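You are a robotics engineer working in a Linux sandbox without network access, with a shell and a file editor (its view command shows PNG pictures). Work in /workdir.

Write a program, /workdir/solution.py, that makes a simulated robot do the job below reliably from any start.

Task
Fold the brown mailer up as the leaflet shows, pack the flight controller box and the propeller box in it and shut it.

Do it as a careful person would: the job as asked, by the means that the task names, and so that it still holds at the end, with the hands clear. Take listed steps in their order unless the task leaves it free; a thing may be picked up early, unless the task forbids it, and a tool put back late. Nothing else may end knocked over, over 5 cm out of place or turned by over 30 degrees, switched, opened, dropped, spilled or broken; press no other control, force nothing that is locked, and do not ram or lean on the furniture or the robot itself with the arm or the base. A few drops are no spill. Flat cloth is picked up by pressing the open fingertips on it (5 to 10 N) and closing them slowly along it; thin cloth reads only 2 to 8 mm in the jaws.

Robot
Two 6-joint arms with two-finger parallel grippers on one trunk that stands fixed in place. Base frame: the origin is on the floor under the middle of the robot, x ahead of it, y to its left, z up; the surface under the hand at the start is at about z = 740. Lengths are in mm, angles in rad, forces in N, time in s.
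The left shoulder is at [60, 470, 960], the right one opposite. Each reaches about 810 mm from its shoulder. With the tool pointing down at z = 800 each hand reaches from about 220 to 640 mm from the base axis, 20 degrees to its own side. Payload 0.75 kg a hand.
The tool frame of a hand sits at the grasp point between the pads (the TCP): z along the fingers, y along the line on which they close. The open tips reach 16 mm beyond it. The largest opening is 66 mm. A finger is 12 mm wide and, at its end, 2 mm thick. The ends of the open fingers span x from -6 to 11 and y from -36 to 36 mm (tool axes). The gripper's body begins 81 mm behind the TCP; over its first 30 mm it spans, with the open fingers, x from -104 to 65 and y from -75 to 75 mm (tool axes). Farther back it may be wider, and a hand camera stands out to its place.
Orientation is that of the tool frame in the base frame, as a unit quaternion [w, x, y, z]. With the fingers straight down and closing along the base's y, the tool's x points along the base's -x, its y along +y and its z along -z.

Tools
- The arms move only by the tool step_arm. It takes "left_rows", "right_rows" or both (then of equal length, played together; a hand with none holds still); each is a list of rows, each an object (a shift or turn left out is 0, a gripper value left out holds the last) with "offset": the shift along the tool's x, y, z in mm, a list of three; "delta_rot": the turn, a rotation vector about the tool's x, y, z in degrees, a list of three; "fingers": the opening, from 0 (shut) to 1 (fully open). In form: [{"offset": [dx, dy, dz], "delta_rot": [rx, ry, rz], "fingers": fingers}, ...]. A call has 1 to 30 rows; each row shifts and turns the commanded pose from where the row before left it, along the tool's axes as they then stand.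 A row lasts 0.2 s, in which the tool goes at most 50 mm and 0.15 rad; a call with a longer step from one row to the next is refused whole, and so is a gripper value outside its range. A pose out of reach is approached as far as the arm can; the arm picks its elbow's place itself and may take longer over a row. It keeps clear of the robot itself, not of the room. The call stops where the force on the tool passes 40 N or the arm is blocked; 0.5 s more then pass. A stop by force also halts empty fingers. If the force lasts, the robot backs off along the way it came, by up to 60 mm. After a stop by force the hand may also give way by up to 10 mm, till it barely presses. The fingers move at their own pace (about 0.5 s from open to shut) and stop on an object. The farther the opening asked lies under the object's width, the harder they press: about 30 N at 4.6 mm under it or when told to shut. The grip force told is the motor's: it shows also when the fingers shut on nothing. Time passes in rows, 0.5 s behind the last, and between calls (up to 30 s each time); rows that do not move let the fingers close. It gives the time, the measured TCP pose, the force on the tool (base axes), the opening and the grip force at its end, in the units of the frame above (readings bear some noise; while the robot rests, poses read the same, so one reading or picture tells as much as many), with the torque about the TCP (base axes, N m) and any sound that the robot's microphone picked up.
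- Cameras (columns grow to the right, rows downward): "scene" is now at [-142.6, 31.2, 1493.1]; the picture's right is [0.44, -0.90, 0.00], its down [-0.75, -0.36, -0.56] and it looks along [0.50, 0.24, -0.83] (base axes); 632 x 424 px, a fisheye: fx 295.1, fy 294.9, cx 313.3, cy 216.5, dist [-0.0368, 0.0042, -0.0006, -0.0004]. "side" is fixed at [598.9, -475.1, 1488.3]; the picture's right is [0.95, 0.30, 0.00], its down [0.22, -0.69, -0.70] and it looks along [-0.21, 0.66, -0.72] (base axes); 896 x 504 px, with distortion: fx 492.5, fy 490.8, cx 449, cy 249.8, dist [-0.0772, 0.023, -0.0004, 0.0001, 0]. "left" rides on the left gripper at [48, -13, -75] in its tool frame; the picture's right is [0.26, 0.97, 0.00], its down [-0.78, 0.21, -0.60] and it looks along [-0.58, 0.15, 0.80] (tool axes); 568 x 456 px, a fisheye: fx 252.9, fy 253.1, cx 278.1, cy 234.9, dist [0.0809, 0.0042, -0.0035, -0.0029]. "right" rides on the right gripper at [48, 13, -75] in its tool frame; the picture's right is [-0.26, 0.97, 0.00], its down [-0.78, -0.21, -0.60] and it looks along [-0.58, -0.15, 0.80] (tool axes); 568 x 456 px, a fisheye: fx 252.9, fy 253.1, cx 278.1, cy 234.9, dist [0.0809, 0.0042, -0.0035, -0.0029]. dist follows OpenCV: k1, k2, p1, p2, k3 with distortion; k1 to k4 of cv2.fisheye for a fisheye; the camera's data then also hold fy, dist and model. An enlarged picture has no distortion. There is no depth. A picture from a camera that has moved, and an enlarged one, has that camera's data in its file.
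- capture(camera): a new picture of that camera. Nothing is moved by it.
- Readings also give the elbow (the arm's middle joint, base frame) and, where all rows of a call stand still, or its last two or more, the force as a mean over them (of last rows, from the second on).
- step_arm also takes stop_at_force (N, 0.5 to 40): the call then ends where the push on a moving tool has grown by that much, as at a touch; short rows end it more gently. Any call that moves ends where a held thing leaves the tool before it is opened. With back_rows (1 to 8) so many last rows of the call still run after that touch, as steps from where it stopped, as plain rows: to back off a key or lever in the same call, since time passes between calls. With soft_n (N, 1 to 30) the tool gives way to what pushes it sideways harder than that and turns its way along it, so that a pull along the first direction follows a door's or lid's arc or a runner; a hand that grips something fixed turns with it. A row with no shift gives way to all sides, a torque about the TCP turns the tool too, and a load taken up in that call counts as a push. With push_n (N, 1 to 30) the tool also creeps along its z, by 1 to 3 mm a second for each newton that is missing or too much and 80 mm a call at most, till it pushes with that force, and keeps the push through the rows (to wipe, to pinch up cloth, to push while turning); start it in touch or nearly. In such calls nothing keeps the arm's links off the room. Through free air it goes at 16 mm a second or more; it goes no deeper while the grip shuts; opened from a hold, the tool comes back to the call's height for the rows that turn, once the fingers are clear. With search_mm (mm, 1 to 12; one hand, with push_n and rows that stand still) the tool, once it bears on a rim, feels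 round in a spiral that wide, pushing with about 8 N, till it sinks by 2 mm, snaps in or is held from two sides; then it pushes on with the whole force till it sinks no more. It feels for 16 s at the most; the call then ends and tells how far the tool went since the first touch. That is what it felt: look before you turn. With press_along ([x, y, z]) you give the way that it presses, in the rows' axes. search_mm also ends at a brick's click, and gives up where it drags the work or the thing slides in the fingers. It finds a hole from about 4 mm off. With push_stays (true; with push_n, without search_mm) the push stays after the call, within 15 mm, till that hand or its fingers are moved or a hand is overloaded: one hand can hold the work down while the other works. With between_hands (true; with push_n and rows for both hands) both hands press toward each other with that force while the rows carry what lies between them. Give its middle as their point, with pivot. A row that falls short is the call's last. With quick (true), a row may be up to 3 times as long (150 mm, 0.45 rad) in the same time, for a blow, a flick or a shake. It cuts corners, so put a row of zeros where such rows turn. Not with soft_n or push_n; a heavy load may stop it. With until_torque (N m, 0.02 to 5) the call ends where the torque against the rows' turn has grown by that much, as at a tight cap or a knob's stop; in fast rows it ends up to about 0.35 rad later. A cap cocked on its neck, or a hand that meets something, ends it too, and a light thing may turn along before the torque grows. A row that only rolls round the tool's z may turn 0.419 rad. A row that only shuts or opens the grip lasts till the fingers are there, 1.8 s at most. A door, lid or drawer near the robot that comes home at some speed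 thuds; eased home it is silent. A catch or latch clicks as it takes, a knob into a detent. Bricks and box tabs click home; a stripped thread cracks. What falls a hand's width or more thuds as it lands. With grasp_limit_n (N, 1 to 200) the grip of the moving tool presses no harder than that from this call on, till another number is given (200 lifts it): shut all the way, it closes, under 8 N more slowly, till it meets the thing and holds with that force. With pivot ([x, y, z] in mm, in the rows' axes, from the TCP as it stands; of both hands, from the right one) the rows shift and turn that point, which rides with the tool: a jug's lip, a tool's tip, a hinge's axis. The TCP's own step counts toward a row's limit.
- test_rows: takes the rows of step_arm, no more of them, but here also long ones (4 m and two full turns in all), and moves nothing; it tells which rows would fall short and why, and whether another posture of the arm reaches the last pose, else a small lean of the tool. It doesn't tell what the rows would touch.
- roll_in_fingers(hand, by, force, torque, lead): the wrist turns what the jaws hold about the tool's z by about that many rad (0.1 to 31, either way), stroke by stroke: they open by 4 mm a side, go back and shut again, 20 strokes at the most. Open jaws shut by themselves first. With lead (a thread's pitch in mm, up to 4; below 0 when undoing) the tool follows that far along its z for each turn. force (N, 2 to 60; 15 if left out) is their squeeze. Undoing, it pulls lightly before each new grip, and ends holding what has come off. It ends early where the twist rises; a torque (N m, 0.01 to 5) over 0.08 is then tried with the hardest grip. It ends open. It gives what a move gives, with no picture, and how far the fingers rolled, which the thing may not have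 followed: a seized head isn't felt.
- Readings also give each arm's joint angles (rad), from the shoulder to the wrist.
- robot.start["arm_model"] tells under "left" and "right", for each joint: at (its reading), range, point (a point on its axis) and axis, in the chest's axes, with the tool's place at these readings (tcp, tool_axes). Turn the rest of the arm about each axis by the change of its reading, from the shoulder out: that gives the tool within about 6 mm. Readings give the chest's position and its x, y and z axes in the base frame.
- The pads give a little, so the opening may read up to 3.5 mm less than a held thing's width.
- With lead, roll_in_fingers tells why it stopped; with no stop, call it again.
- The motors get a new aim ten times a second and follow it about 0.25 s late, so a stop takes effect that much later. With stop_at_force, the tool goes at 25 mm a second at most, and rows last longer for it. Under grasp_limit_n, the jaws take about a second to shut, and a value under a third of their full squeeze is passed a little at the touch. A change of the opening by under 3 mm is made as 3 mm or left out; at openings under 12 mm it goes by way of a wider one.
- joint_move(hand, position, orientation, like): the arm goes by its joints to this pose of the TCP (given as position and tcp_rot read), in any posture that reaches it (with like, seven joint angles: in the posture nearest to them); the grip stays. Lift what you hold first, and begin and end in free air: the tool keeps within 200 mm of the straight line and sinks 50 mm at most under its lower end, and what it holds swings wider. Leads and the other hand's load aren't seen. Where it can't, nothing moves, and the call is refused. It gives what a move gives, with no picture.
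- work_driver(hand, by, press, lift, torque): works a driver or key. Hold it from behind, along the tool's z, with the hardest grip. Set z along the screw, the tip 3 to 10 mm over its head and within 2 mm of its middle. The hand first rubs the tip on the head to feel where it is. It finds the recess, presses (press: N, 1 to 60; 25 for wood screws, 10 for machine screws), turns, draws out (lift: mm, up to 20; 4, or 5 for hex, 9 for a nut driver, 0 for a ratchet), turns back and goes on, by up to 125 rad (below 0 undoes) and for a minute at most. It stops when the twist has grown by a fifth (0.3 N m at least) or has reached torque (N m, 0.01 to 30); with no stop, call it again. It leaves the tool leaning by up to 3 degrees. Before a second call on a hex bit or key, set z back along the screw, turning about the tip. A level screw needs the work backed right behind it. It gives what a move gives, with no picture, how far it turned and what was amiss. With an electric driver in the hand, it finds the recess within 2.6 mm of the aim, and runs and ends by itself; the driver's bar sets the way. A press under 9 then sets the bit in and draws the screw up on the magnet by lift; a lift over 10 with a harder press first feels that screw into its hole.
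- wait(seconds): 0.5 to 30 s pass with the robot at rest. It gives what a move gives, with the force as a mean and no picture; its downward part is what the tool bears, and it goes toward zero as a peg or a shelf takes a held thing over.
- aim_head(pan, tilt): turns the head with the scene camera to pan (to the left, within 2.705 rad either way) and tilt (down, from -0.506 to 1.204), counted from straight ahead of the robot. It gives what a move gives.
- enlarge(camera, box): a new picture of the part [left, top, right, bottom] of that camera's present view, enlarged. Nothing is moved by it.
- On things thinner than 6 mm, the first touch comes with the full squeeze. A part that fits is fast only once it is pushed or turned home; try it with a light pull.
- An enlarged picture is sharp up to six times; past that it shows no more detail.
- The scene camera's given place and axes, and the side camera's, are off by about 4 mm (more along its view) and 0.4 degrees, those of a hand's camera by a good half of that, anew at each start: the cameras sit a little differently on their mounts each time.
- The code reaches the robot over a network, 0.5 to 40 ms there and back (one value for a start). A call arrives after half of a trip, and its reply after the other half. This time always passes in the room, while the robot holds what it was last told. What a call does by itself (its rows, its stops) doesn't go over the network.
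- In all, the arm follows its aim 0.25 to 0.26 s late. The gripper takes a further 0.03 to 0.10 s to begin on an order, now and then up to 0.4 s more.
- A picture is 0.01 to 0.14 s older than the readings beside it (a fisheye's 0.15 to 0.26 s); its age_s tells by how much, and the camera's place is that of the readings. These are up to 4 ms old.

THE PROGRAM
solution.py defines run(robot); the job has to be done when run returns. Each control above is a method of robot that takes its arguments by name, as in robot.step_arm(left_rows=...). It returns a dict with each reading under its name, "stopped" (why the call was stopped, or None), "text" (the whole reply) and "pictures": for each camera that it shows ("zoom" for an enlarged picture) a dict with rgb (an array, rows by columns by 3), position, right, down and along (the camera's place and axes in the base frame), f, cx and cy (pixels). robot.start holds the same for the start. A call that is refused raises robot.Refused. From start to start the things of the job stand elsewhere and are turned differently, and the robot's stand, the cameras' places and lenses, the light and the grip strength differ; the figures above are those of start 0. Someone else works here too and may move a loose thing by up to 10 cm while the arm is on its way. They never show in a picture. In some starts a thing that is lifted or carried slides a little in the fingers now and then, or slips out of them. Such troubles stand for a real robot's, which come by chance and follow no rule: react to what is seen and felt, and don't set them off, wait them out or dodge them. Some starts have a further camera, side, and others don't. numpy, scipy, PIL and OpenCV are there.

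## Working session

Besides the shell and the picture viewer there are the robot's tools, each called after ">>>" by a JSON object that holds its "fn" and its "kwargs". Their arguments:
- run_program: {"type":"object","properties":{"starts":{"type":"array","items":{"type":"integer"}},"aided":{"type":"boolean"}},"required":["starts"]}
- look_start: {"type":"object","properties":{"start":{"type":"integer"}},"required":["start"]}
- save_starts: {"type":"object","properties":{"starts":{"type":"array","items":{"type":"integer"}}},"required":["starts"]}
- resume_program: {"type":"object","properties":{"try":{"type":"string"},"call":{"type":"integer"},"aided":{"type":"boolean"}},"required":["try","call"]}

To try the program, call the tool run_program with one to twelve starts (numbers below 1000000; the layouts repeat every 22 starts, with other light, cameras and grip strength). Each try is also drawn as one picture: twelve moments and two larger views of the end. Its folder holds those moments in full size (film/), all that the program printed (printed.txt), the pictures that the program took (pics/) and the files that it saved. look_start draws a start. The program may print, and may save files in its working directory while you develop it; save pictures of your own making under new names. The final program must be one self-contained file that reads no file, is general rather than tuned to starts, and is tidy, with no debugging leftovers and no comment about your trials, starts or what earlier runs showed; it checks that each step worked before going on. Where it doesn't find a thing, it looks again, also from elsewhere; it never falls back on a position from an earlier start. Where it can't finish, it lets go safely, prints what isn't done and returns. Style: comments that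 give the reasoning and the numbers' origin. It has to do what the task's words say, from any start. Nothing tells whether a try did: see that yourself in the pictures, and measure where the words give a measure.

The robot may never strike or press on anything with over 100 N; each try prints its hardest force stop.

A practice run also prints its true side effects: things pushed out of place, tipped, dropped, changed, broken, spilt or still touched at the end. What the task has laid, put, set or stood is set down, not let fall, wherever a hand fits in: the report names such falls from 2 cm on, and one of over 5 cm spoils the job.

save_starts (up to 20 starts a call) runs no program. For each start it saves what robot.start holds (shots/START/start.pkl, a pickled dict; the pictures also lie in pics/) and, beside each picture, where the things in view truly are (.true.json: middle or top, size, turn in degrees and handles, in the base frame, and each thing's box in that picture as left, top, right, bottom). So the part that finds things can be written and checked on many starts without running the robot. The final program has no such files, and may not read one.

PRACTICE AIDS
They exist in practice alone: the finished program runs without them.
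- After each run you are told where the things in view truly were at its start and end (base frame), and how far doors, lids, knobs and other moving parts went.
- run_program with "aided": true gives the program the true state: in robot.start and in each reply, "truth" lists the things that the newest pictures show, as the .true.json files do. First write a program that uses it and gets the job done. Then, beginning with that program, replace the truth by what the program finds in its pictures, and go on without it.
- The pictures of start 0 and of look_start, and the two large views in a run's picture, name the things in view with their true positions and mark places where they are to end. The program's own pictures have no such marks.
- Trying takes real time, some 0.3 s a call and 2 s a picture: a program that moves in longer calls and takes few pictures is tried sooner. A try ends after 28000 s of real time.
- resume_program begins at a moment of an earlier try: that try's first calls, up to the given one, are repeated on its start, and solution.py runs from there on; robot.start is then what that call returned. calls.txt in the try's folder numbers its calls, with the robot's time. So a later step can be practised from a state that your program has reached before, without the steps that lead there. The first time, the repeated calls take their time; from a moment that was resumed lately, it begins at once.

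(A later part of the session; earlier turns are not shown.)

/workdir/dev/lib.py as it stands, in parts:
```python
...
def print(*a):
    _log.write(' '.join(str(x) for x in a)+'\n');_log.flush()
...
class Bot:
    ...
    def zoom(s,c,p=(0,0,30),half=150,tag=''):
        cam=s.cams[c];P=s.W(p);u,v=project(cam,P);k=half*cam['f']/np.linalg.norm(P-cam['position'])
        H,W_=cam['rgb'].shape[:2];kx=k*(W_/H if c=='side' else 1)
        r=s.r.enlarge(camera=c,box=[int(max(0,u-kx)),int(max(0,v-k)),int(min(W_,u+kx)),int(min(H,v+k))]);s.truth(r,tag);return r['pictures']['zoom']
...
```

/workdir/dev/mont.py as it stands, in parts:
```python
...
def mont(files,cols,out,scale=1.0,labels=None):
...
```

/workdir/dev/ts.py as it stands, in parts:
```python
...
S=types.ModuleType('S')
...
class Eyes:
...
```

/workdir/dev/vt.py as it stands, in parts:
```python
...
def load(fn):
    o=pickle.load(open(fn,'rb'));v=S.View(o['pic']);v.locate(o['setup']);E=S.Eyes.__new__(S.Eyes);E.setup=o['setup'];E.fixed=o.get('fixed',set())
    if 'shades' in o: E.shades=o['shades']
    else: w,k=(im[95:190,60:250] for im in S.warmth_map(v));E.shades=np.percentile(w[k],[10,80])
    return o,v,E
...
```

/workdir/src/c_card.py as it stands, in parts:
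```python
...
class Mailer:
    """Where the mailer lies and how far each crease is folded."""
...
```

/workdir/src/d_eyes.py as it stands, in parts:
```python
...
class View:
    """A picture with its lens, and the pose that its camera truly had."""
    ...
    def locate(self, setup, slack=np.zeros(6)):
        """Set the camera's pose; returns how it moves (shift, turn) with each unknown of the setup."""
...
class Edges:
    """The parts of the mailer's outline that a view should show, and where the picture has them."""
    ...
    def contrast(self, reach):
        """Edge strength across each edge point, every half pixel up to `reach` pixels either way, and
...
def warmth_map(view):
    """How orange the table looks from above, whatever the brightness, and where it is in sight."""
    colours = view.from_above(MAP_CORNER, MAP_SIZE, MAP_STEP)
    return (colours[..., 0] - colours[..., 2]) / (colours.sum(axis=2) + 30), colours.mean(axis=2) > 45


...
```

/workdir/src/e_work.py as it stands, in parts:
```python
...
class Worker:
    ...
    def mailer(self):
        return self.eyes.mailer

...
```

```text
truly, at the start (base frame, mm): brown mailer middle [407.0, 248.0, 741.0], turned -168.0 degrees; flight controller box middle [350.0, -111.0, 749.0], turned -147.0 degrees; brown mailer inside top [407.0, 244.0, 743.0], turned -168.0 degrees; propeller box middle [356.0, 465.0, 749.0], turned -125.0 degrees; brown mailer right lid wing middle [341.0, 55.0, 741.0], turned to 0.0 degrees (shut 90.0, open 0.0); brown mailer right back ear middle [313.0, 139.0, 741.0], turned to 0.0 degrees (shut 90.0, open 0.0); brown mailer lid middle [444.0, 78.0, 741.0], turned to -0.0 degrees (shut 90.0, open 0.0); brown mailer front wall middle [388.0, 334.0, 741.0], turned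 to 0.0 degrees (shut 90.0, open 0.0); brown mailer right front ear middle [276.0, 308.0, 741.0], turned to -0.0 degrees (shut 90.0, open 0.0); brown mailer tuck flap middle [462.0, -3.0, 741.0], turned to -0.0 degrees (shut 90.0, open 0.0); brown mailer right wall top middle [250.0, 214.0, 741.0], turned to 0.0 degrees (shut 90.0, open 0.0); brown mailer right inner wall middle [217.0, 207.0, 741.0], turned to 0.0 degrees (shut 90.0, open 0.0); brown mailer back wall middle [426.0, 162.0, 741.0], turned to -0.0 degrees (shut 90.0, open 0.0); brown mailer right outer wall middle [284.0, 221.0, 741.0], turned to -0.0 degrees (shut 90.0, open 0.0); brown mailer left front ear middle [500.0, 358.0, 741.0], turned to -0.0 degrees (shut 90.0, open 0.0); small blue pack middle [248.0, -243.0, 749.0], turned -88.0 degrees
truly, at the end (base frame, mm): brown mailer middle [380.0, 65.0, 741.0], turned -96.0 degrees; flight controller box middle [373.0, 35.0, 752.0], turned 174.0 degrees; brown mailer inside top [384.0, 64.0, 743.0], turned -96.0 degrees; propeller box middle [385.0, 102.0, 752.0], turned 175.0 degrees; small blue pack middle [328.0, -295.0, 749.0], turned -92.0 degrees; small red pack middle [328.0, -347.0, 749.0], turned -93.0 degrees; small red pack middle [248.0, -295.0, 749.0], turned -87.0 degrees; small white pack middle [248.0, -347.0, 749.0], turned -94.0 degrees; small white pack middle [328.0, -243.0, 749.0], turned -86.0 degrees; small blue pack middle [248.0, -243.0, 749.0], turned -88.0 degrees; pack caddy middle [451.0, -295.0, 745.0], turned -90.0 degrees; brown mailer right wall top middle [371.0, -25.0, 805.0], turned to 81.6 degrees (shut 90.0, open 0.0); brown mailer right outer wall middle [370.0, -28.0, 773.0], turned to 89.6 degrees (shut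 90.0, open 0.0); brown mailer right front ear middle [339.0, -22.0, 772.0], turned to 89.5 degrees (shut 90.0, open 0.0); brown mailer right inner wall middle [371.0, -21.0, 775.0], turned to 97.7 degrees (shut 90.0, open 0.0); brown mailer right back ear middle [401.0, -28.0, 771.0], turned to 89.5 degrees (shut 90.0, open 0.0)
truly, parts that move: brown mailer right lid wing turns from 90 (shut) to 0 (open) degrees: 0 at the start, 0 to 172 on the way, 95.2 at the end; brown mailer right back ear turns from 90 (shut) to 0 (open) degrees: 0 at the start, -71.3 to 170.5 on the way, 89.5 at the end; brown mailer lid turns from 90 (shut) to 0 (open) degrees: -0 at the start, -58.4 to 91.3 on the way, 91.2 at the end; brown mailer front wall turns from 90 (shut) to 0 (open) degrees: 0 at the start, -0.1 to 150.3 on the way, 89.2 at the end; brown mailer right front ear turns from 90 (shut) to 0 (open) degrees: -0 at the start, -41.9 to 172 on the way, 89.5 at the end; brown mailer tuck flap turns from 90 (shut) to 0 (open) degrees: -0 at the start, -0 to 133.9 on the way, 88.4 at the end; brown mailer right wall top turns from 90 (shut) to 0 (open) degrees: 0 at the start, 0 to 99 on the way, 81.6 at the end; brown mailer right inner wall turns from 90 (shut) to 0 (open) degrees: 0 at the start, -0.1 to 111.1 on the way, 97.7 at the end
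The mailer is folded, packed and shut.

start 109: the program ran to its end; ended at 1154 s after 495 calls; force stops 0; side effects: none; picture: runs/055_start109/film.png
truly, at the start (base frame, mm): brown mailer middle [344.0, 130.0, 741.0], turned -83.0 degrees; flight controller box middle [377.0, -171.0, 749.0], turned -123.0 degrees; brown mailer inside top [348.0, 130.0, 743.0], turned -83.0 degrees; propeller box middle [487.0, 363.0, 749.0], turned 87.0 degrees; brown mailer right inner wall middle [367.0, -63.0, 741.0], turned to 0.0 degrees (shut 90.0, open 0.0); brown mailer right wall top middle [363.0, -29.0, 741.0], turned to 0.0 degrees (shut 90.0, open 0.0); brown mailer right outer wall middle [359.0, 6.0, 741.0], turned to -0.0 degrees (shut 90.0, open 0.0); brown mailer right front ear middle [272.0, 5.0, 741.0], turned to -0.0 degrees (shut 90.0, open 0.0); brown mailer left back ear middle [417.0, 254.0, 741.0], turned to 0.0 degrees (shut 90.0, open 0.0); brown mailer left inner wall middle [321.0, 323.0, 741.0], turned to 0.0 degrees (shut 90.0, open 0.0); brown mailer left wall top middle [325.0, 289.0, 741.0], turned to 0.0 degrees (shut 90.0, open 0.0); brown mailer right back ear middle [444.0, 26.0, 741.0], turned to 0.0 degrees (shut 90.0, open 0.0); brown mailer left outer wall middle [329.0, 254.0, 741.0], turned to -0.0 degrees (shut 90.0, open 0.0); brown mailer left lid wing middle [505.0, 255.0, 741.0], turned to 0.0 degrees (shut 90.0, open 0.0); small white pack middle [328.0, -243.0, 749.0], turned -86.0 degrees; small blue pack middle [248.0, -243.0, 749.0], turned -88.0 degrees
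truly, at the end (base frame, mm): brown mailer middle [362.0, 85.0, 741.0], turned -92.0 degrees; flight controller box middle [563.0, -133.0, 749.0], turned 176.0 degrees; brown mailer inside top [366.0, 85.0, 743.0], turned -92.0 degrees; propeller box middle [405.0, 503.0, 749.0], turned 55.0 degrees; small red pack middle [328.0, -347.0, 749.0], turned -93.0 degrees; small blue pack middle [328.0, -295.0, 749.0], turned -92.0 degrees; small white pack middle [248.0, -347.0, 749.0], turned -94.0 degrees; small red pack middle [248.0, -295.0, 749.0], turned -87.0 degrees; small white pack middle [328.0, -243.0, 749.0], turned -86.0 degrees; small blue pack middle [248.0, -243.0, 749.0], turned -88.0 degrees; pack caddy middle [451.0, -295.0, 745.0], turned -90.0 degrees; brown mailer right inner wall middle [354.0, -109.0, 742.0], turned to -0.2 degrees (shut 90.0, open 0.0); brown mailer left wall top middle [367.0, 218.0, 795.0], turned to 37.1 degrees (shut 90.0, open 0.0); brown mailer left inner wall middle [366.0, 188.0, 808.0], turned to 72.7 degrees (shut 90.0, open 0.0); brown mailer left lid wing middle [452.0, 187.0, 853.0], turned to 2.5 degrees (shut 90.0, open 0.0); brown mailer right lid wing middle [444.0, -23.0, 853.0], turned to 0.2 degrees (shut 90.0, open 0.0)
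truly, parts that move: brown mailer right inner wall turns from 90 (shut) to 0 (open) degrees: 0 at the start, -0.2 to 0.1 on the way, -0.2 at the end; brown mailer right wall top turns from 90 (shut) to 0 (open) degrees: 0 at the start, 0 to 1.2 on the way, 0.2 at the end; brown mailer right outer wall turns from 90 (shut) to 0 (open) degrees: -0 at the start, -0.1 to 1.6 on the way, 0.3 at the end; brown mailer right front ear turns from 90 (shut) to 0 (open) degrees: -0 at the start, -0.6 to 172 on the way, 92.5 at the end; brown mailer left back ear turns from 90 (shut) to 0 (open) degrees: 0 at the start, -70.9 to 169.5 on the way, 89.5 at the end; brown mailer left inner wall turns from 90 (shut) to 0 (open) degrees: 0 at the start, -0.1 to 121.5 on the way, 72.7 at the end; brown mailer left wall top turns from 90 (shut) to 0 (open) degrees: 0 at the start, 0 to 69.2 on the way, 37.1 at the end; brown mailer right back ear turns from 90 (shut) to 0 (open) degrees: 0 at the start, -70.9 to 169.8 on the way, 91.5 at the end
locking the left side wall: the tabs did not click
locking the left side wall: the tabs did not click
locking the left side wall: the tabs did not click
locking the left side wall: the tabs did not click
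locking the left side wall: the tabs did not click
Stopped, because locking the left side wall did not work in 5 tries. Not done: lock the side walls; pack the two boxes; fold the flap and the wings; shut the lid.

start 110: the program ran to its end; ended at 987 s after 426 calls; force stops 0; side effects: none; picture: runs/055_start110/film.png
truly, at the start (base frame, mm): brown mailer middle [330.0, 69.0, 741.0], turned -87.0 degrees; flight controller box middle [538.0, -115.0, 749.0], turned 69.0 degrees; brown mailer inside top [334.0, 69.0, 743.0], turned -87.0 degrees; propeller box middle [361.0, 431.0, 749.0], turned -167.0 degrees; brown mailer right outer wall middle [335.0, -56.0, 741.0], turned to -0.0 degrees (shut 90.0, open 0.0); brown mailer right wall top middle [337.0, -91.0, 741.0], turned to 0.0 degrees (shut 90.0, open 0.0); brown mailer right back ear middle [421.0, -43.0, 741.0], turned to 0.0 degrees (shut 90.0, open 0.0); brown mailer right inner wall middle [338.0, -125.0, 741.0], turned to 0.0 degrees (shut 90.0, open 0.0); brown mailer right front ear middle [248.0, -50.0, 741.0], turned to -0.0 degrees (shut 90.0, open 0.0); brown mailer back wall middle [418.0, 72.0, 741.0], turned to -0.0 degrees (shut 90.0, open 0.0); brown mailer front wall middle [242.0, 65.0, 741.0], turned to -0.0 degrees (shut 90.0, open 0.0); brown mailer left back ear middle [411.0, 187.0, 741.0], turned to 0.0 degrees (shut 90.0, open 0.0); brown mailer left inner wall middle [321.0, 262.0, 741.0], turned to 0.0 degrees (shut 90.0, open 0.0); brown mailer right lid wing middle [509.0, -29.0, 741.0], turned to 0.0 degrees (shut 90.0, open 0.0); brown mailer left wall top middle [323.0, 228.0, 741.0], turned to 0.0 degrees (shut 90.0, open 0.0); brown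 mailer left lid wing middle [500.0, 181.0, 741.0], turned to 0.0 degrees (shut 90.0, open 0.0)
truly, at the end (base frame, mm): brown mailer middle [381.0, 79.0, 741.0], turned -96.0 degrees; flight controller box middle [377.0, 51.0, 752.0], turned -7.0 degrees; brown mailer inside top [385.0, 79.0, 743.0], turned -96.0 degrees; propeller box middle [388.0, 115.0, 752.0], turned 175.0 degrees; small red pack middle [298.0, -295.0, 749.0], turned -87.0 degrees; small white pack middle [298.0, -347.0, 749.0], turned -94.0 degrees; small blue pack middle [378.0, -295.0, 749.0], turned -92.0 degrees; small red pack middle [378.0, -347.0, 749.0], turned -93.0 degrees; small blue pack middle [298.0, -243.0, 749.0], turned -88.0 degrees; small white pack middle [378.0, -243.0, 749.0], turned -86.0 degrees; pack caddy middle [501.0, -295.0, 745.0], turned -90.0 degrees; brown mailer right wall top middle [371.0, -10.0, 805.0], turned to 80.9 degrees (shut 90.0, open 0.0); brown mailer left wall top middle [391.0, 169.0, 805.0], turned to 81.2 degrees (shut 90.0, open 0.0); brown mailer right outer wall middle [370.0, -14.0, 773.0], turned to 89.6 degrees (shut 90.0, open 0.0); brown mailer right front ear middle [339.0, -7.0, 772.0], turned to 89.5 degrees (shut 90.0, open 0.0); brown mailer left front ear middle [359.0, 173.0, 772.0], turned to 89.5 degrees (shut 90.0, open 0.0)
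truly, parts that move: brown mailer right outer wall turns from 90 (shut) to 0 (open) degrees: -0 at the start, -0.1 to 90.5 on the way, 89.6 at the end; brown mailer right wall top turns from 90 (shut) to 0 (open) degrees: 0 at the start, 0 to 98.1 on the way, 80.9 at the end; brown mailer right back ear turns from 90 (shut) to 0 (open) degrees: 0 at the start, -45.6 to 170.9 on the way, 89.5 at the end; brown mailer right inner wall turns from 90 (shut) to 0 (open) degrees: 0 at the start, -0.1 to 110.6 on the way, 98.3 at the end; brown mailer right front ear turns from 90 (shut) to 0 (open) degrees: -0 at the start, -42.8 to 172 on the way, 89.5 at the end; brown mailer back wall turns from 90 (shut) to 0 (open) degrees: -0 at the start, -0.1 to 151.4 on the way, 91.2 at the end; brown mailer front wall turns from 90 (shut) to 0 (open) degrees: -0 at the start, -0 to 150.5 on the way, 89.2 at the end; brown mailer left back ear turns from 90 (shut) to 0 (open) degrees: 0 at the start, -45.6 to 172 on the way, 89.5 at the end
The mailer is folded, packed and shut.

start 111: the program ran to its end; ended at 1167 s after 514 calls; force stops 1, the hardest at 40 N; side effects: none; picture: runs/055_start111/film.png
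truly, at the start (base frame, mm): brown mailer middle [406.0, 91.0, 741.0], turned -28.0 degrees; flight controller box middle [396.0, -130.0, 749.0], turned 136.0 degrees; brown mailer inside top [407.0, 95.0, 743.0], turned -28.0 degrees; propeller box middle [310.0, 434.0, 749.0], turned 49.0 degrees; brown mailer left lid wing middle [393.0, 295.0, 741.0], turned to 0.0 degrees (shut 90.0, open 0.0); brown mailer left back ear middle [344.0, 221.0, 741.0], turned to 0.0 degrees (shut 90.0, open 0.0); brown mailer front wall middle [365.0, 13.0, 741.0], turned to 0.0 degrees (shut 90.0, open 0.0); brown mailer left front ear middle [263.0, 68.0, 741.0], turned to -0.0 degrees (shut 90.0, open 0.0); brown mailer lid middle [486.0, 246.0, 741.0], turned to -0.0 degrees (shut 90.0, open 0.0); brown mailer tuck flap middle [525.0, 319.0, 741.0], turned to -0.0 degrees (shut 90.0, open 0.0); brown mailer back wall middle [446.0, 169.0, 741.0], turned to -0.0 degrees (shut 90.0, open 0.0); brown mailer right front ear middle [467.0, -39.0, 741.0], turned to -0.0 degrees (shut 90.0, open 0.0); brown mailer left outer wall middle [295.0, 149.0, 741.0], turned to -0.0 degrees (shut 90.0, open 0.0); brown mailer left wall top middle [264.0, 165.0, 741.0], turned to 0.0 degrees (shut 90.0, open 0.0); brown mailer left inner wall middle [234.0, 181.0, 741.0], turned to 0.0 degrees (shut 90.0, open 0.0); small blue pack middle [248.0, -243.0, 749.0], turned -88.0 degrees
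truly, at the end (base frame, mm): brown mailer middle [373.0, 68.0, 741.0], turned -95.0 degrees; flight controller box middle [372.0, 36.0, 752.0], turned 174.0 degrees; brown mailer inside top [377.0, 67.0, 743.0], turned -95.0 degrees; propeller box middle [378.0, 103.0, 752.0], turned -6.0 degrees; small blue pack middle [328.0, -295.0, 749.0], turned -92.0 degrees; small red pack middle [328.0, -347.0, 749.0], turned -93.0 degrees; small white pack middle [328.0, -243.0, 749.0], turned -86.0 degrees; small red pack middle [248.0, -295.0, 749.0], turned -87.0 degrees; small white pack middle [248.0, -347.0, 749.0], turned -94.0 degrees; small blue pack middle [248.0, -243.0, 749.0], turned -88.0 degrees; pack caddy middle [451.0, -295.0, 745.0], turned -90.0 degrees; brown mailer right wall top middle [365.0, -22.0, 805.0], turned to 80.0 degrees (shut 90.0, open 0.0); brown mailer right outer wall middle [365.0, -26.0, 773.0], turned to 89.6 degrees (shut 90.0, open 0.0); brown mailer right front ear middle [333.0, -19.0, 772.0], turned to 89.5 degrees (shut 90.0, open 0.0); brown mailer right inner wall middle [365.0, -18.0, 775.0], turned to 99.2 degrees (shut 90.0, open 0.0); brown mailer right back ear middle [396.0, -25.0, 771.0], turned to 89.5 degrees (shut 90.0, open 0.0)
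truly, parts that move: brown mailer left lid wing turns from 90 (shut) to 0 (open) degrees: 0 at the start, -21.6 to 172 on the way, 95.5 at the end; brown mailer left back ear turns from 90 (shut) to 0 (open) degrees: 0 at the start, -73.8 to 169.8 on the way, 89.5 at the end; brown mailer front wall turns from 90 (shut) to 0 (open) degrees: 0 at the start, 0 to 150.6 on the way, 89.2 at the end; brown mailer left front ear turns from 90 (shut) to 0 (open) degrees: -0 at the start, -40.6 to 172 on the way, 89.5 at the end; brown mailer lid turns from 90 (shut) to 0 (open) degrees: -0 at the start, -58.3 to 91.3 on the way, 91.2 at the end; brown mailer tuck flap turns from 90 (shut) to 0 (open) degrees: -0 at the start, -0 to 133.3 on the way, 88.4 at the end; brown mailer back wall turns from 90 (shut) to 0 (open) degrees: -0 at the start, -0.1 to 159.7 on the way, 91.2 at the end; brown mailer right front ear turns from 90 (shut) to 0 (open) degrees: -0 at the start, -43.2 to 172 on the way, 89.5 at the end
raising the front wall: stopped in row 6 (left hand): the force on the tool passed its limit at 40 N (the readings are from after the stop); the commanded pose is now the measured one
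The mailer is folded, packed and shut.
```

```bash
cd /workdir; ls runs/055_start106 runs/055_start106/film; ls runs/055_start106/pics | grep png | tr '\n' ' '; cat dev/mont.py | head -30; head -c 600 runs/055_start106/pics/$(ls runs/055_start106/pics | grep json | tail -1)
```

```text
runs/055_start106:
calls.txt
film
film.png
pics
printed.txt
solution.py

runs/055_start106/film:
00_0s.png
01_37s.png
02_75s.png
03_131s.png
04_181s.png
05_254s.png
06_355s.png
07_518s.png
08_678s.png
09_839s.png
10_981s.png
11_1139s.png
000_left.png 000_right.png 000_scene.png 000_side.png 003_scene.png 006_zoom.png 007_zoom.png 011_left.png 012_right.png 017_left.png 018_right.png 024_left.png 025_right.png 029_left.png 030_right.png 034_left.png 035_right.png 038_left.png 039_right.png 042_zoom.png 043_zoom.png 048_right.png 063_zoom.png 064_zoom.png 080_zoom.png 095_zoom.png 109_zoom.png 123_zoom.png 137_zoom.png 150_zoom.png 164_zoom.png 177_zoom.png 179_zoom.png 180_zoom.png 184_left.png 196_zoom.png 198_zoom.png 212_zoom.png 219_zoom.png 227_zoom.png 239_zoom.png 254_zoom.png 266_zoom.png 287_zoom.png 300_zoom.png 313_zoom.png 326_zoom.png 343_zoom.png 368_zoom.png 384_zoom.png 400_zoom.png 412_zoom.png 425_zoom.png 457_zoom.png 489_zoom.png 522_zoom.png 554_zoom.png 586_zoom.png import sys,cv2,numpy as np
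def mont(files,cols,out,scale=1.0,labels=None):
    ims=[cv2.imread(f) if isinstance(f,str) else f for f in files]
    ims=[cv2.resize(i,None,fx=scale,fy=scale,interpolation=cv2.INTER_AREA if scale<1 else cv2.INTER_CUBIC) for i in ims]
    h=max(i.shape[0] for i in ims);w=max(i.shape[1] for i in ims)
    rows=(len(ims)+cols-1)//cols
    M=np.zeros((rows*h,cols*w,3),np.uint8)
    for k,i in enumerate(ims):
        r,c=divmod(k,cols);M[r*h:r*h+i.shape[0],c*w:c*w+i.shape[1]]=i
        lab=labels[k] if labels else (files[k].split('/')[-1] if isinstance(files[k],str) else str(k))
        cv2.putText(M,str(lab),(c*w+4,r*h+16),cv2.FONT_HERSHEY_SIMPLEX,0.5,(0,255,255),1,cv2.LINE_AA)
    cv2.imwrite(out,M)
if __name__=='__main__':
    mont(sys.argv[4:],int(sys.argv[2]),sys.argv[1],float(sys.argv[3]))
{"position": [-135.0, 14.6, 1495.4], "right": [0.1988, -0.98, 0.0], "down": [-0.7966, -0.1615, -0.5825], "along": [0.5709, 0.1158, -0.8128], "f": 1033.9, "cx": 288.8, "cy": 354.0, "age_s": 0.246}
```

View /workdir/runs/055_start106/film.png

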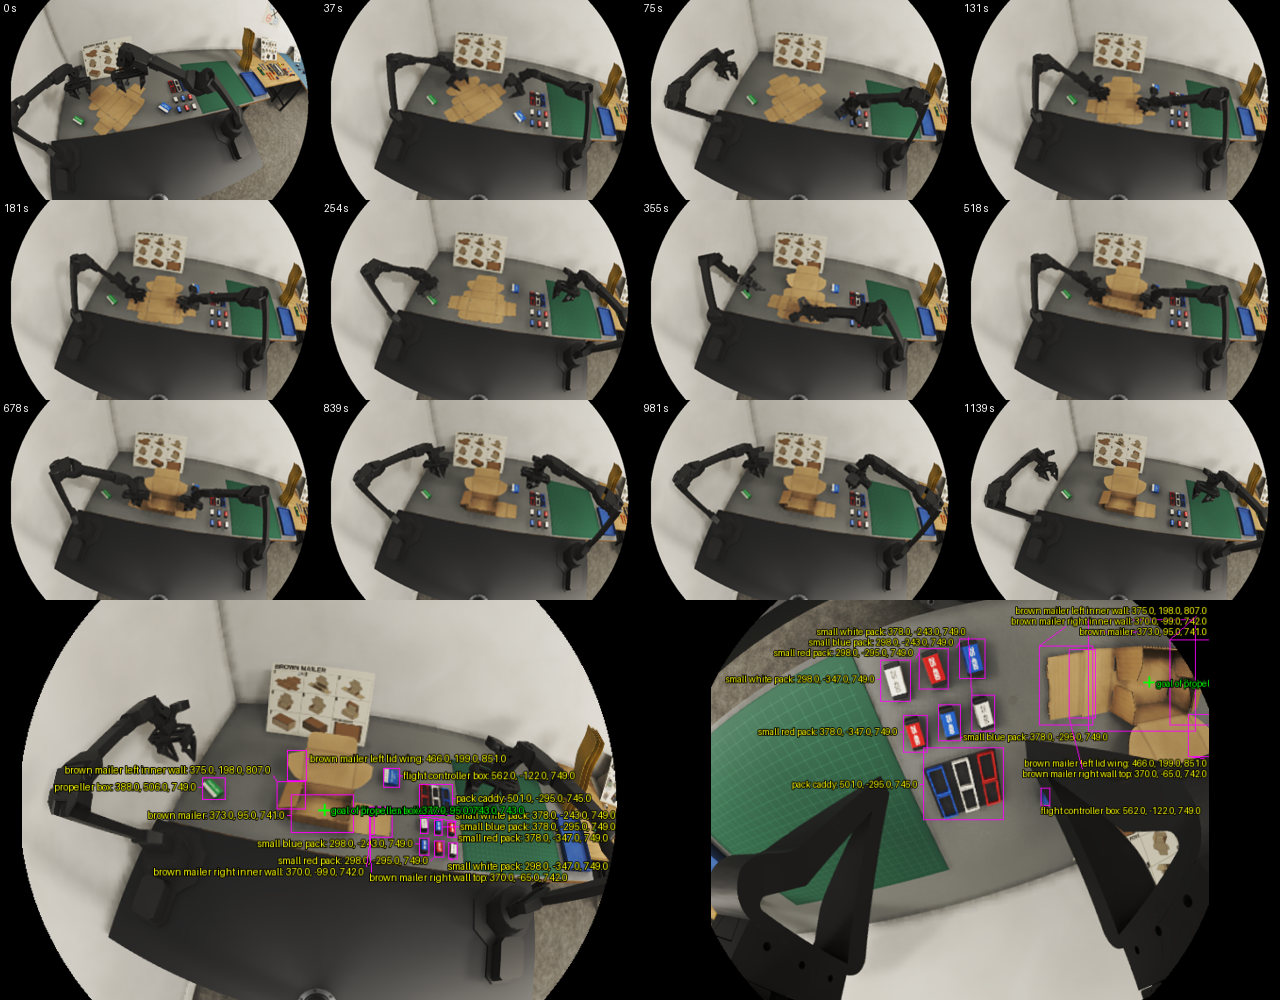

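```bash
cd /workdir; P=runs/055_start106/pics; Q=runs/055_start109/pics; ls $Q | grep zoom.png | tr '\n' ' '; python3 dev/mont.py view/a.png 6 0.45 $(for n in 239 254 266 287 300 313 326 343 368 384 400 412 425 457 489 522 554 586; do echo $P/${n}_zoom.png; done)
```

```text
005_zoom.png 006_zoom.png 041_zoom.png 042_zoom.png 063_zoom.png 064_zoom.png 079_zoom.png 094_zoom.png 096_zoom.png 097_zoom.png 114_zoom.png 116_zoom.png 130_zoom.png 138_zoom.png 151_zoom.png 166_zoom.png 182_zoom.png 196_zoom.png 210_zoom.png 223_zoom.png 245_zoom.png 259_zoom.png 275_zoom.png 290_zoom.png 306_zoom.png 318_zoom.png 343_zoom.png 359_zoom.png 375_zoom.png 388_zoom.png 420_zoom.png 452_zoom.png 485_zoom.png 517_zoom.png 549_zoom.png 
```

View /workdir/view/a.png

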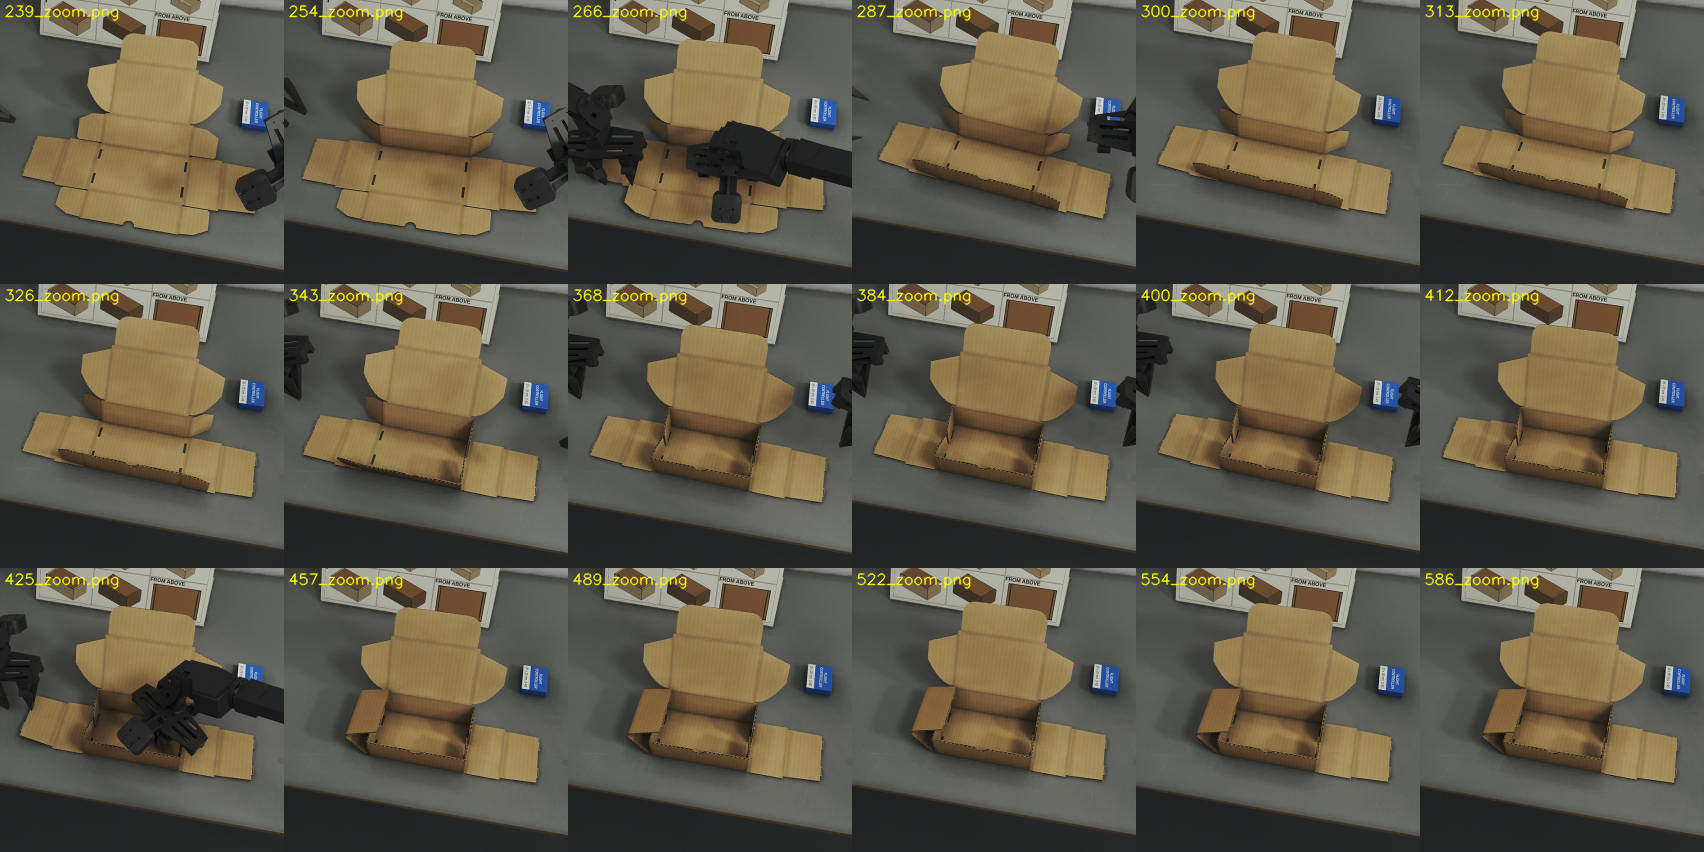

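```bash
cd /workdir; P=runs/055_start104/pics; ls $P | grep zoom.png | tr '\n' ' '; echo; ls runs/055_start107/pics | grep png | tr '\n' ' '; python3 dev/mont.py view/a.png 5 0.55 $(ls $P/*zoom.png | sed -n '12,26p')
```

```text
005_zoom.png 006_zoom.png 041_zoom.png 042_zoom.png 062_zoom.png 063_zoom.png 078_zoom.png 093_zoom.png 107_zoom.png 109_zoom.png 110_zoom.png 127_zoom.png 129_zoom.png 143_zoom.png 151_zoom.png 159_zoom.png 172_zoom.png 184_zoom.png 201_zoom.png 216_zoom.png 228_zoom.png 250_zoom.png 263_zoom.png 279_zoom.png 291_zoom.png 316_zoom.png 329_zoom.png 346_zoom.png 359_zoom.png 374_zoom.png 376_zoom.png 377_zoom.png 385_zoom.png 408_zoom.png 409_zoom.png 444_zoom.png 448_zoom.png 451_zoom.png 453_zoom.png 455_zoom.png 457_zoom.png 464_zoom.png 473_zoom.png 476_zoom.png 478_zoom.png 480_zoom.png 482_zoom.png 489_zoom.png 510_zoom.png 
000_left.png 000_right.png 000_scene.png 000_side.png 003_scene.png 005_zoom.png 006_zoom.png 010_left.png 011_right.png 016_left.png 017_right.png 023_left.png 024_right.png 028_left.png 029_right.png 033_left.png 034_right.png 037_left.png 038_right.png 041_zoom.png 042_zoom.png 046_right.png 060_zoom.png 061_zoom.png 077_zoom.png 092_zoom.png 106_zoom.png 108_zoom.png 109_zoom.png 113_left.png 126_zoom.png 128_zoom.png 142_zoom.png 150_zoom.png 163_zoom.png 177_zoom.png 193_zoom.png 206_zoom.png 227_zoom.png 241_zoom.png 255_zoom.png 270_zoom.png 283_zoom.png 299_zoom.png 311_zoom.png 336_zoom.png 349_zoom.png 365_zoom.png 378_zoom.png 394_zoom.png 396_zoom.png 397_zoom.png 405_zoom.png 410_right.png 418_right.png 425_right.png 428_zoom.png 429_zoom.png 432_left.png 439_zoom.png 440_zoom.png 443_left.png 454_zoom.png 455_zoom.png 458_left.png 467_left.png 474_left.png 490_zoom.png 494_zoom.png 496_zoom.png 498_zoom.png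 500_zoom.png 502_zoom.png 510_zoom.png 519_zoom.png 521_zoom.png 523_zoom.png 525_zoom.png 527_zoom.png 535_zoom.png 538_right.png 553_zoom.png 557_right.png 575_zoom.png 578_zoom.png 582_right.png 586_left.png 
```

View /workdir/view/a.png

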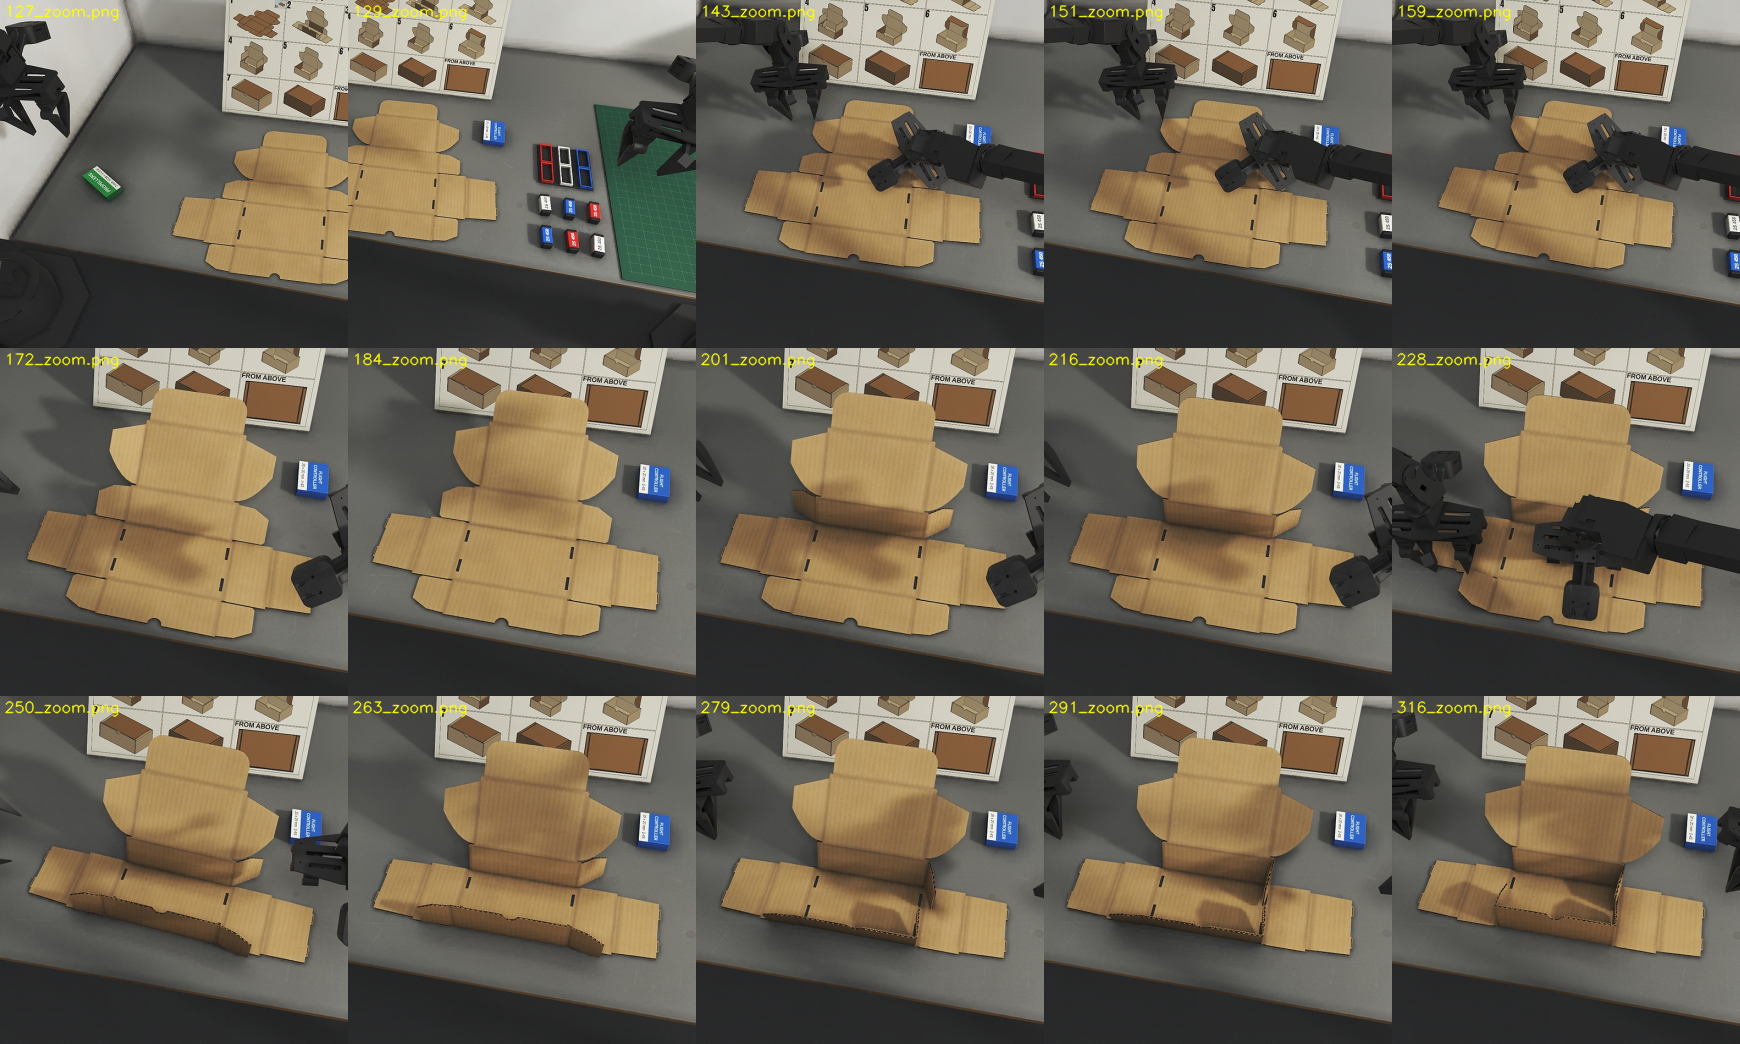

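```bash
cd /workdir; P=runs/055_start107/pics; python3 dev/mont.py view/a.png 6 0.5 $(for n in 365 378 394 490 494 496 498 500 502 510 519 521 523 525 527 535 553 575; do echo $P/${n}_zoom.png; done)
```

```text
(no output)
```

View /workdir/view/a.png

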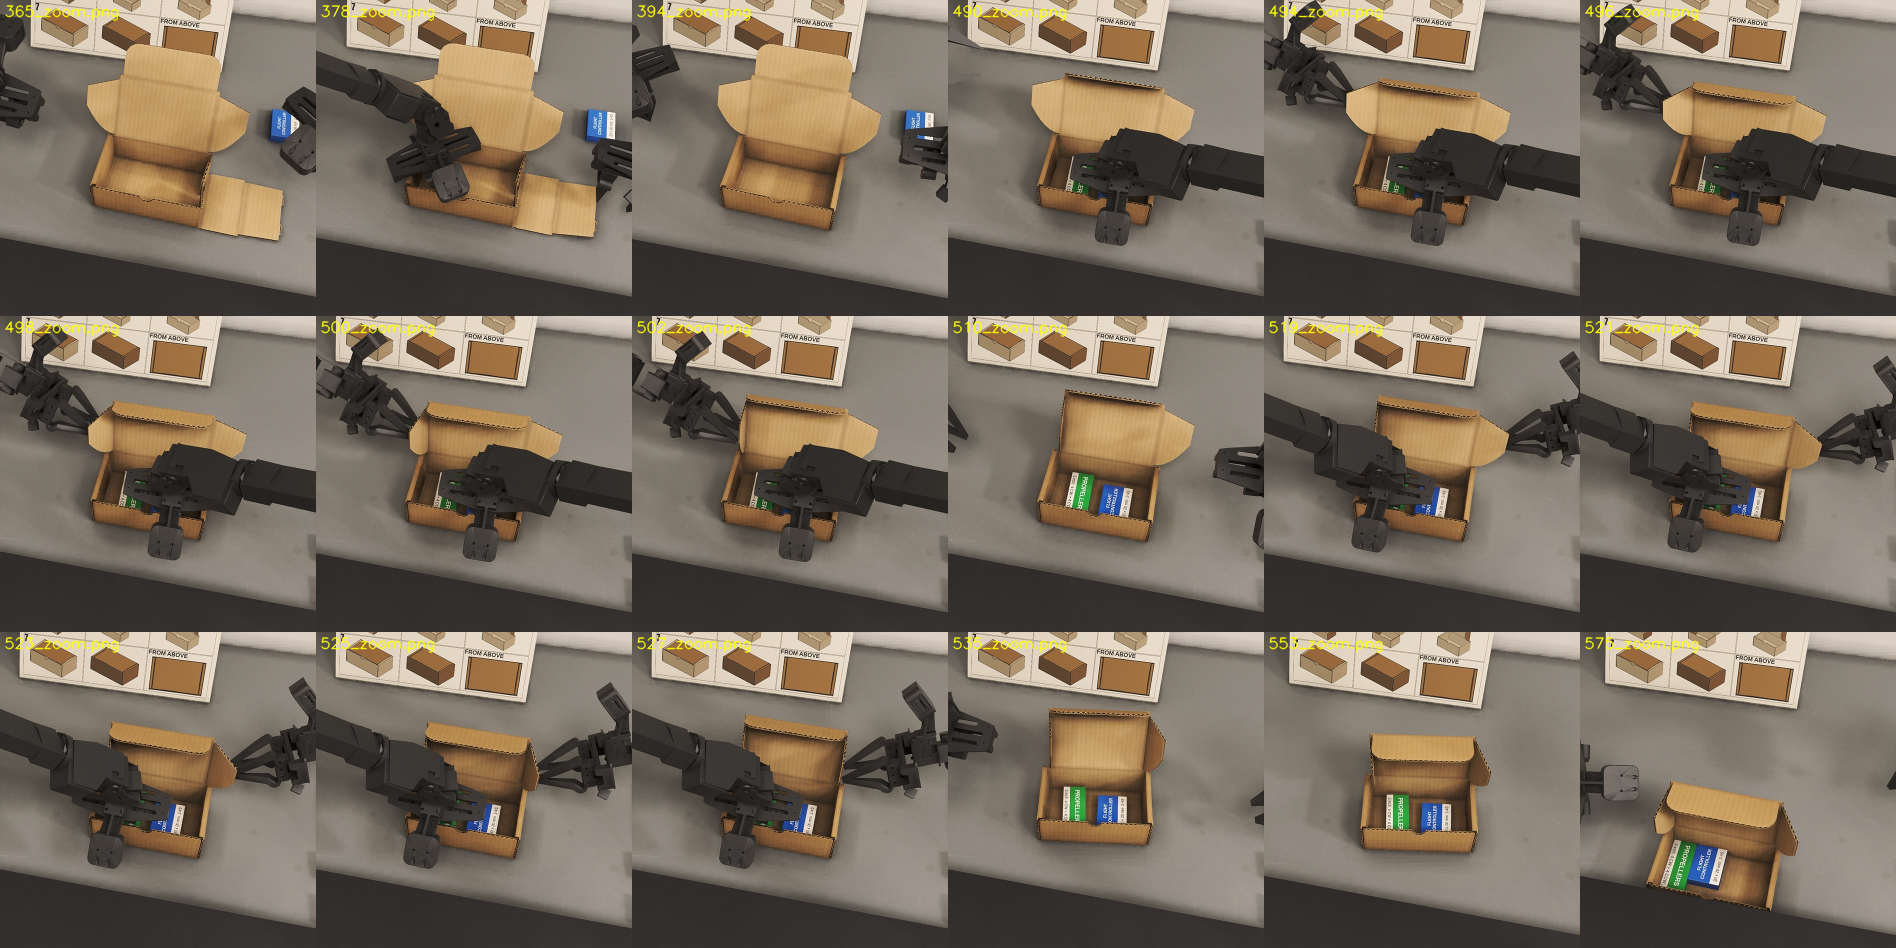

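```bash
cd /workdir; cat > dev/rv.py <<'EOF'
"""replay helpers for pictures of a final-build run"""
from ts import S,np,types
import json,cv2,glob
S.trace=S.check=S.keep=lambda *a,**k:None;S.D=types.SimpleNamespace(stage=lambda n:0,told=lambda:'')
def pic(run,n,cam='zoom'):
    b=f'/workdir/runs/{run}/pics/{n:03d}_{cam}';p=json.load(open(b+'.json'));p['rgb']=cv2.imread(b+'.png')[...,::-1].copy();return p
def eyes(run):
    E=S.Eyes.__new__(S.Eyes);E.setup=np.zeros(30);E.fixed=set()
    f=sorted(glob.glob(f'/workdir/runs/{run}/pics/*zoom.png'))[0];v=S.View(pic(run,int(f.split('/')[-1][:3])));v.locate(E.setup)
    w,k=(im[95:190,60:250] for im in S.warmth_map(v));E.shades=np.percentile(w[k],[25,93]);return E
def view(run,n):
    v=S.View(pic(run,n));v.locate(np.zeros(30));return v
def draw(m,v,k=1.5):
    im=cv2.convertScaleAbs(np.ascontiguousarray(v.picture['rgb'][...,::-1]),alpha=k);e=S.Edges(m,v)
    for p,c in zip(e.pixels,e.on_card): cv2.circle(im,tuple((p*16).round().astype(int)),20,(255,0,0) if c else (0,255,0),-1,cv2.LINE_AA,4)
    return im
def show(m): return f'{m.origin[:2].round()} {m.heading:.0f} '+' '.join(f'{S.ab(c)}={a:.0f}' for c,a in m.angles.items() if abs(a)>2.5 and c in('lid','flap','left wing','right wing'))
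TRAY={f'{s} {e} ear':90 for s in('left','right') for e in('front','back')}|{f'{s} {p}':a for s in('left','right') for p,a in(('outer',90),('top',81),('inner',99))}|{'back':89.5,'front':89.5}
EOF
cat > dev/x3.py <<'EOF'
from rv import *
run='055_start107';E=eyes(run);E.mailer=S.Mailer(373,68,-90,TRAY|{'lid':-25});E.fixed=set(TRAY);ims=[]
def look(n,ex,within=180):
    v=view(run,n);E.look(ex,v,within);print(n,show(E.mailer));ims.append(draw(E.mailer,v));return v
look(490,{'lid':-17,'flap':65});look(510,{'lid':-15,'flap':65,'left wing':95})
a=0
for n in(519,521,523,525,527):
    a+=17;look(n,{'lid':E.mailer.angles['lid']+2,'right wing':a},16);a=E.mailer.angles['right wing']
known=E.mailer
v=look(535,{'lid':-15,'flap':65,'right wing':95})
for c,rng in(('right wing',np.arange(30,125,8)),('lid',np.arange(-30,20,5))):
    out=[]
    for ang in rng:
        e=S.Edges(S.Mailer(*E.mailer.origin[:2],E.mailer.heading,E.mailer.angles|{c:ang}),v);_,st,dk=e.contrast(2);out.append(f'{ang}:{np.sum((np.minimum(st.max(axis=1),30)-12)*~dk.any(axis=1)):.0f}')
    print(c,*out)
from mont import mont
mont([i[120:520,100:560] for i in ims],4,'/workdir/view/a.png',1.0)
EOF
cd dev; python3 x3.py
```

```text
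490 [368.  65.] -90 lid=-29 flap=85
510 [365.  63.] -90 lid=-23 flap=66 LW=107
519 [367.  64.] -90 lid=-15 flap=69 LW=106 RW=19
521 [367.  63.] -90 lid=-6 flap=69 LW=108 RW=31
523 [366.  63.] -91 flap=69 LW=111 RW=43
525 [366.  63.] -91 flap=69 LW=115 RW=67
527 [366.  63.] -91 lid=-10 flap=68 LW=118 RW=89
535 [377.  74.] -81 lid=-21 flap=74 LW=120 RW=99
right wing 30:5222 38:5247 46:5269 54:5385 62:5817 70:5491 78:5149 86:5080 94:5155 102:5817 110:5481 118:5469
lid -30:3863 -25:4877 -20:5829 -15:4012 -10:4028 -5:3794 0:3027 5:2638 10:2573 15:2777
```

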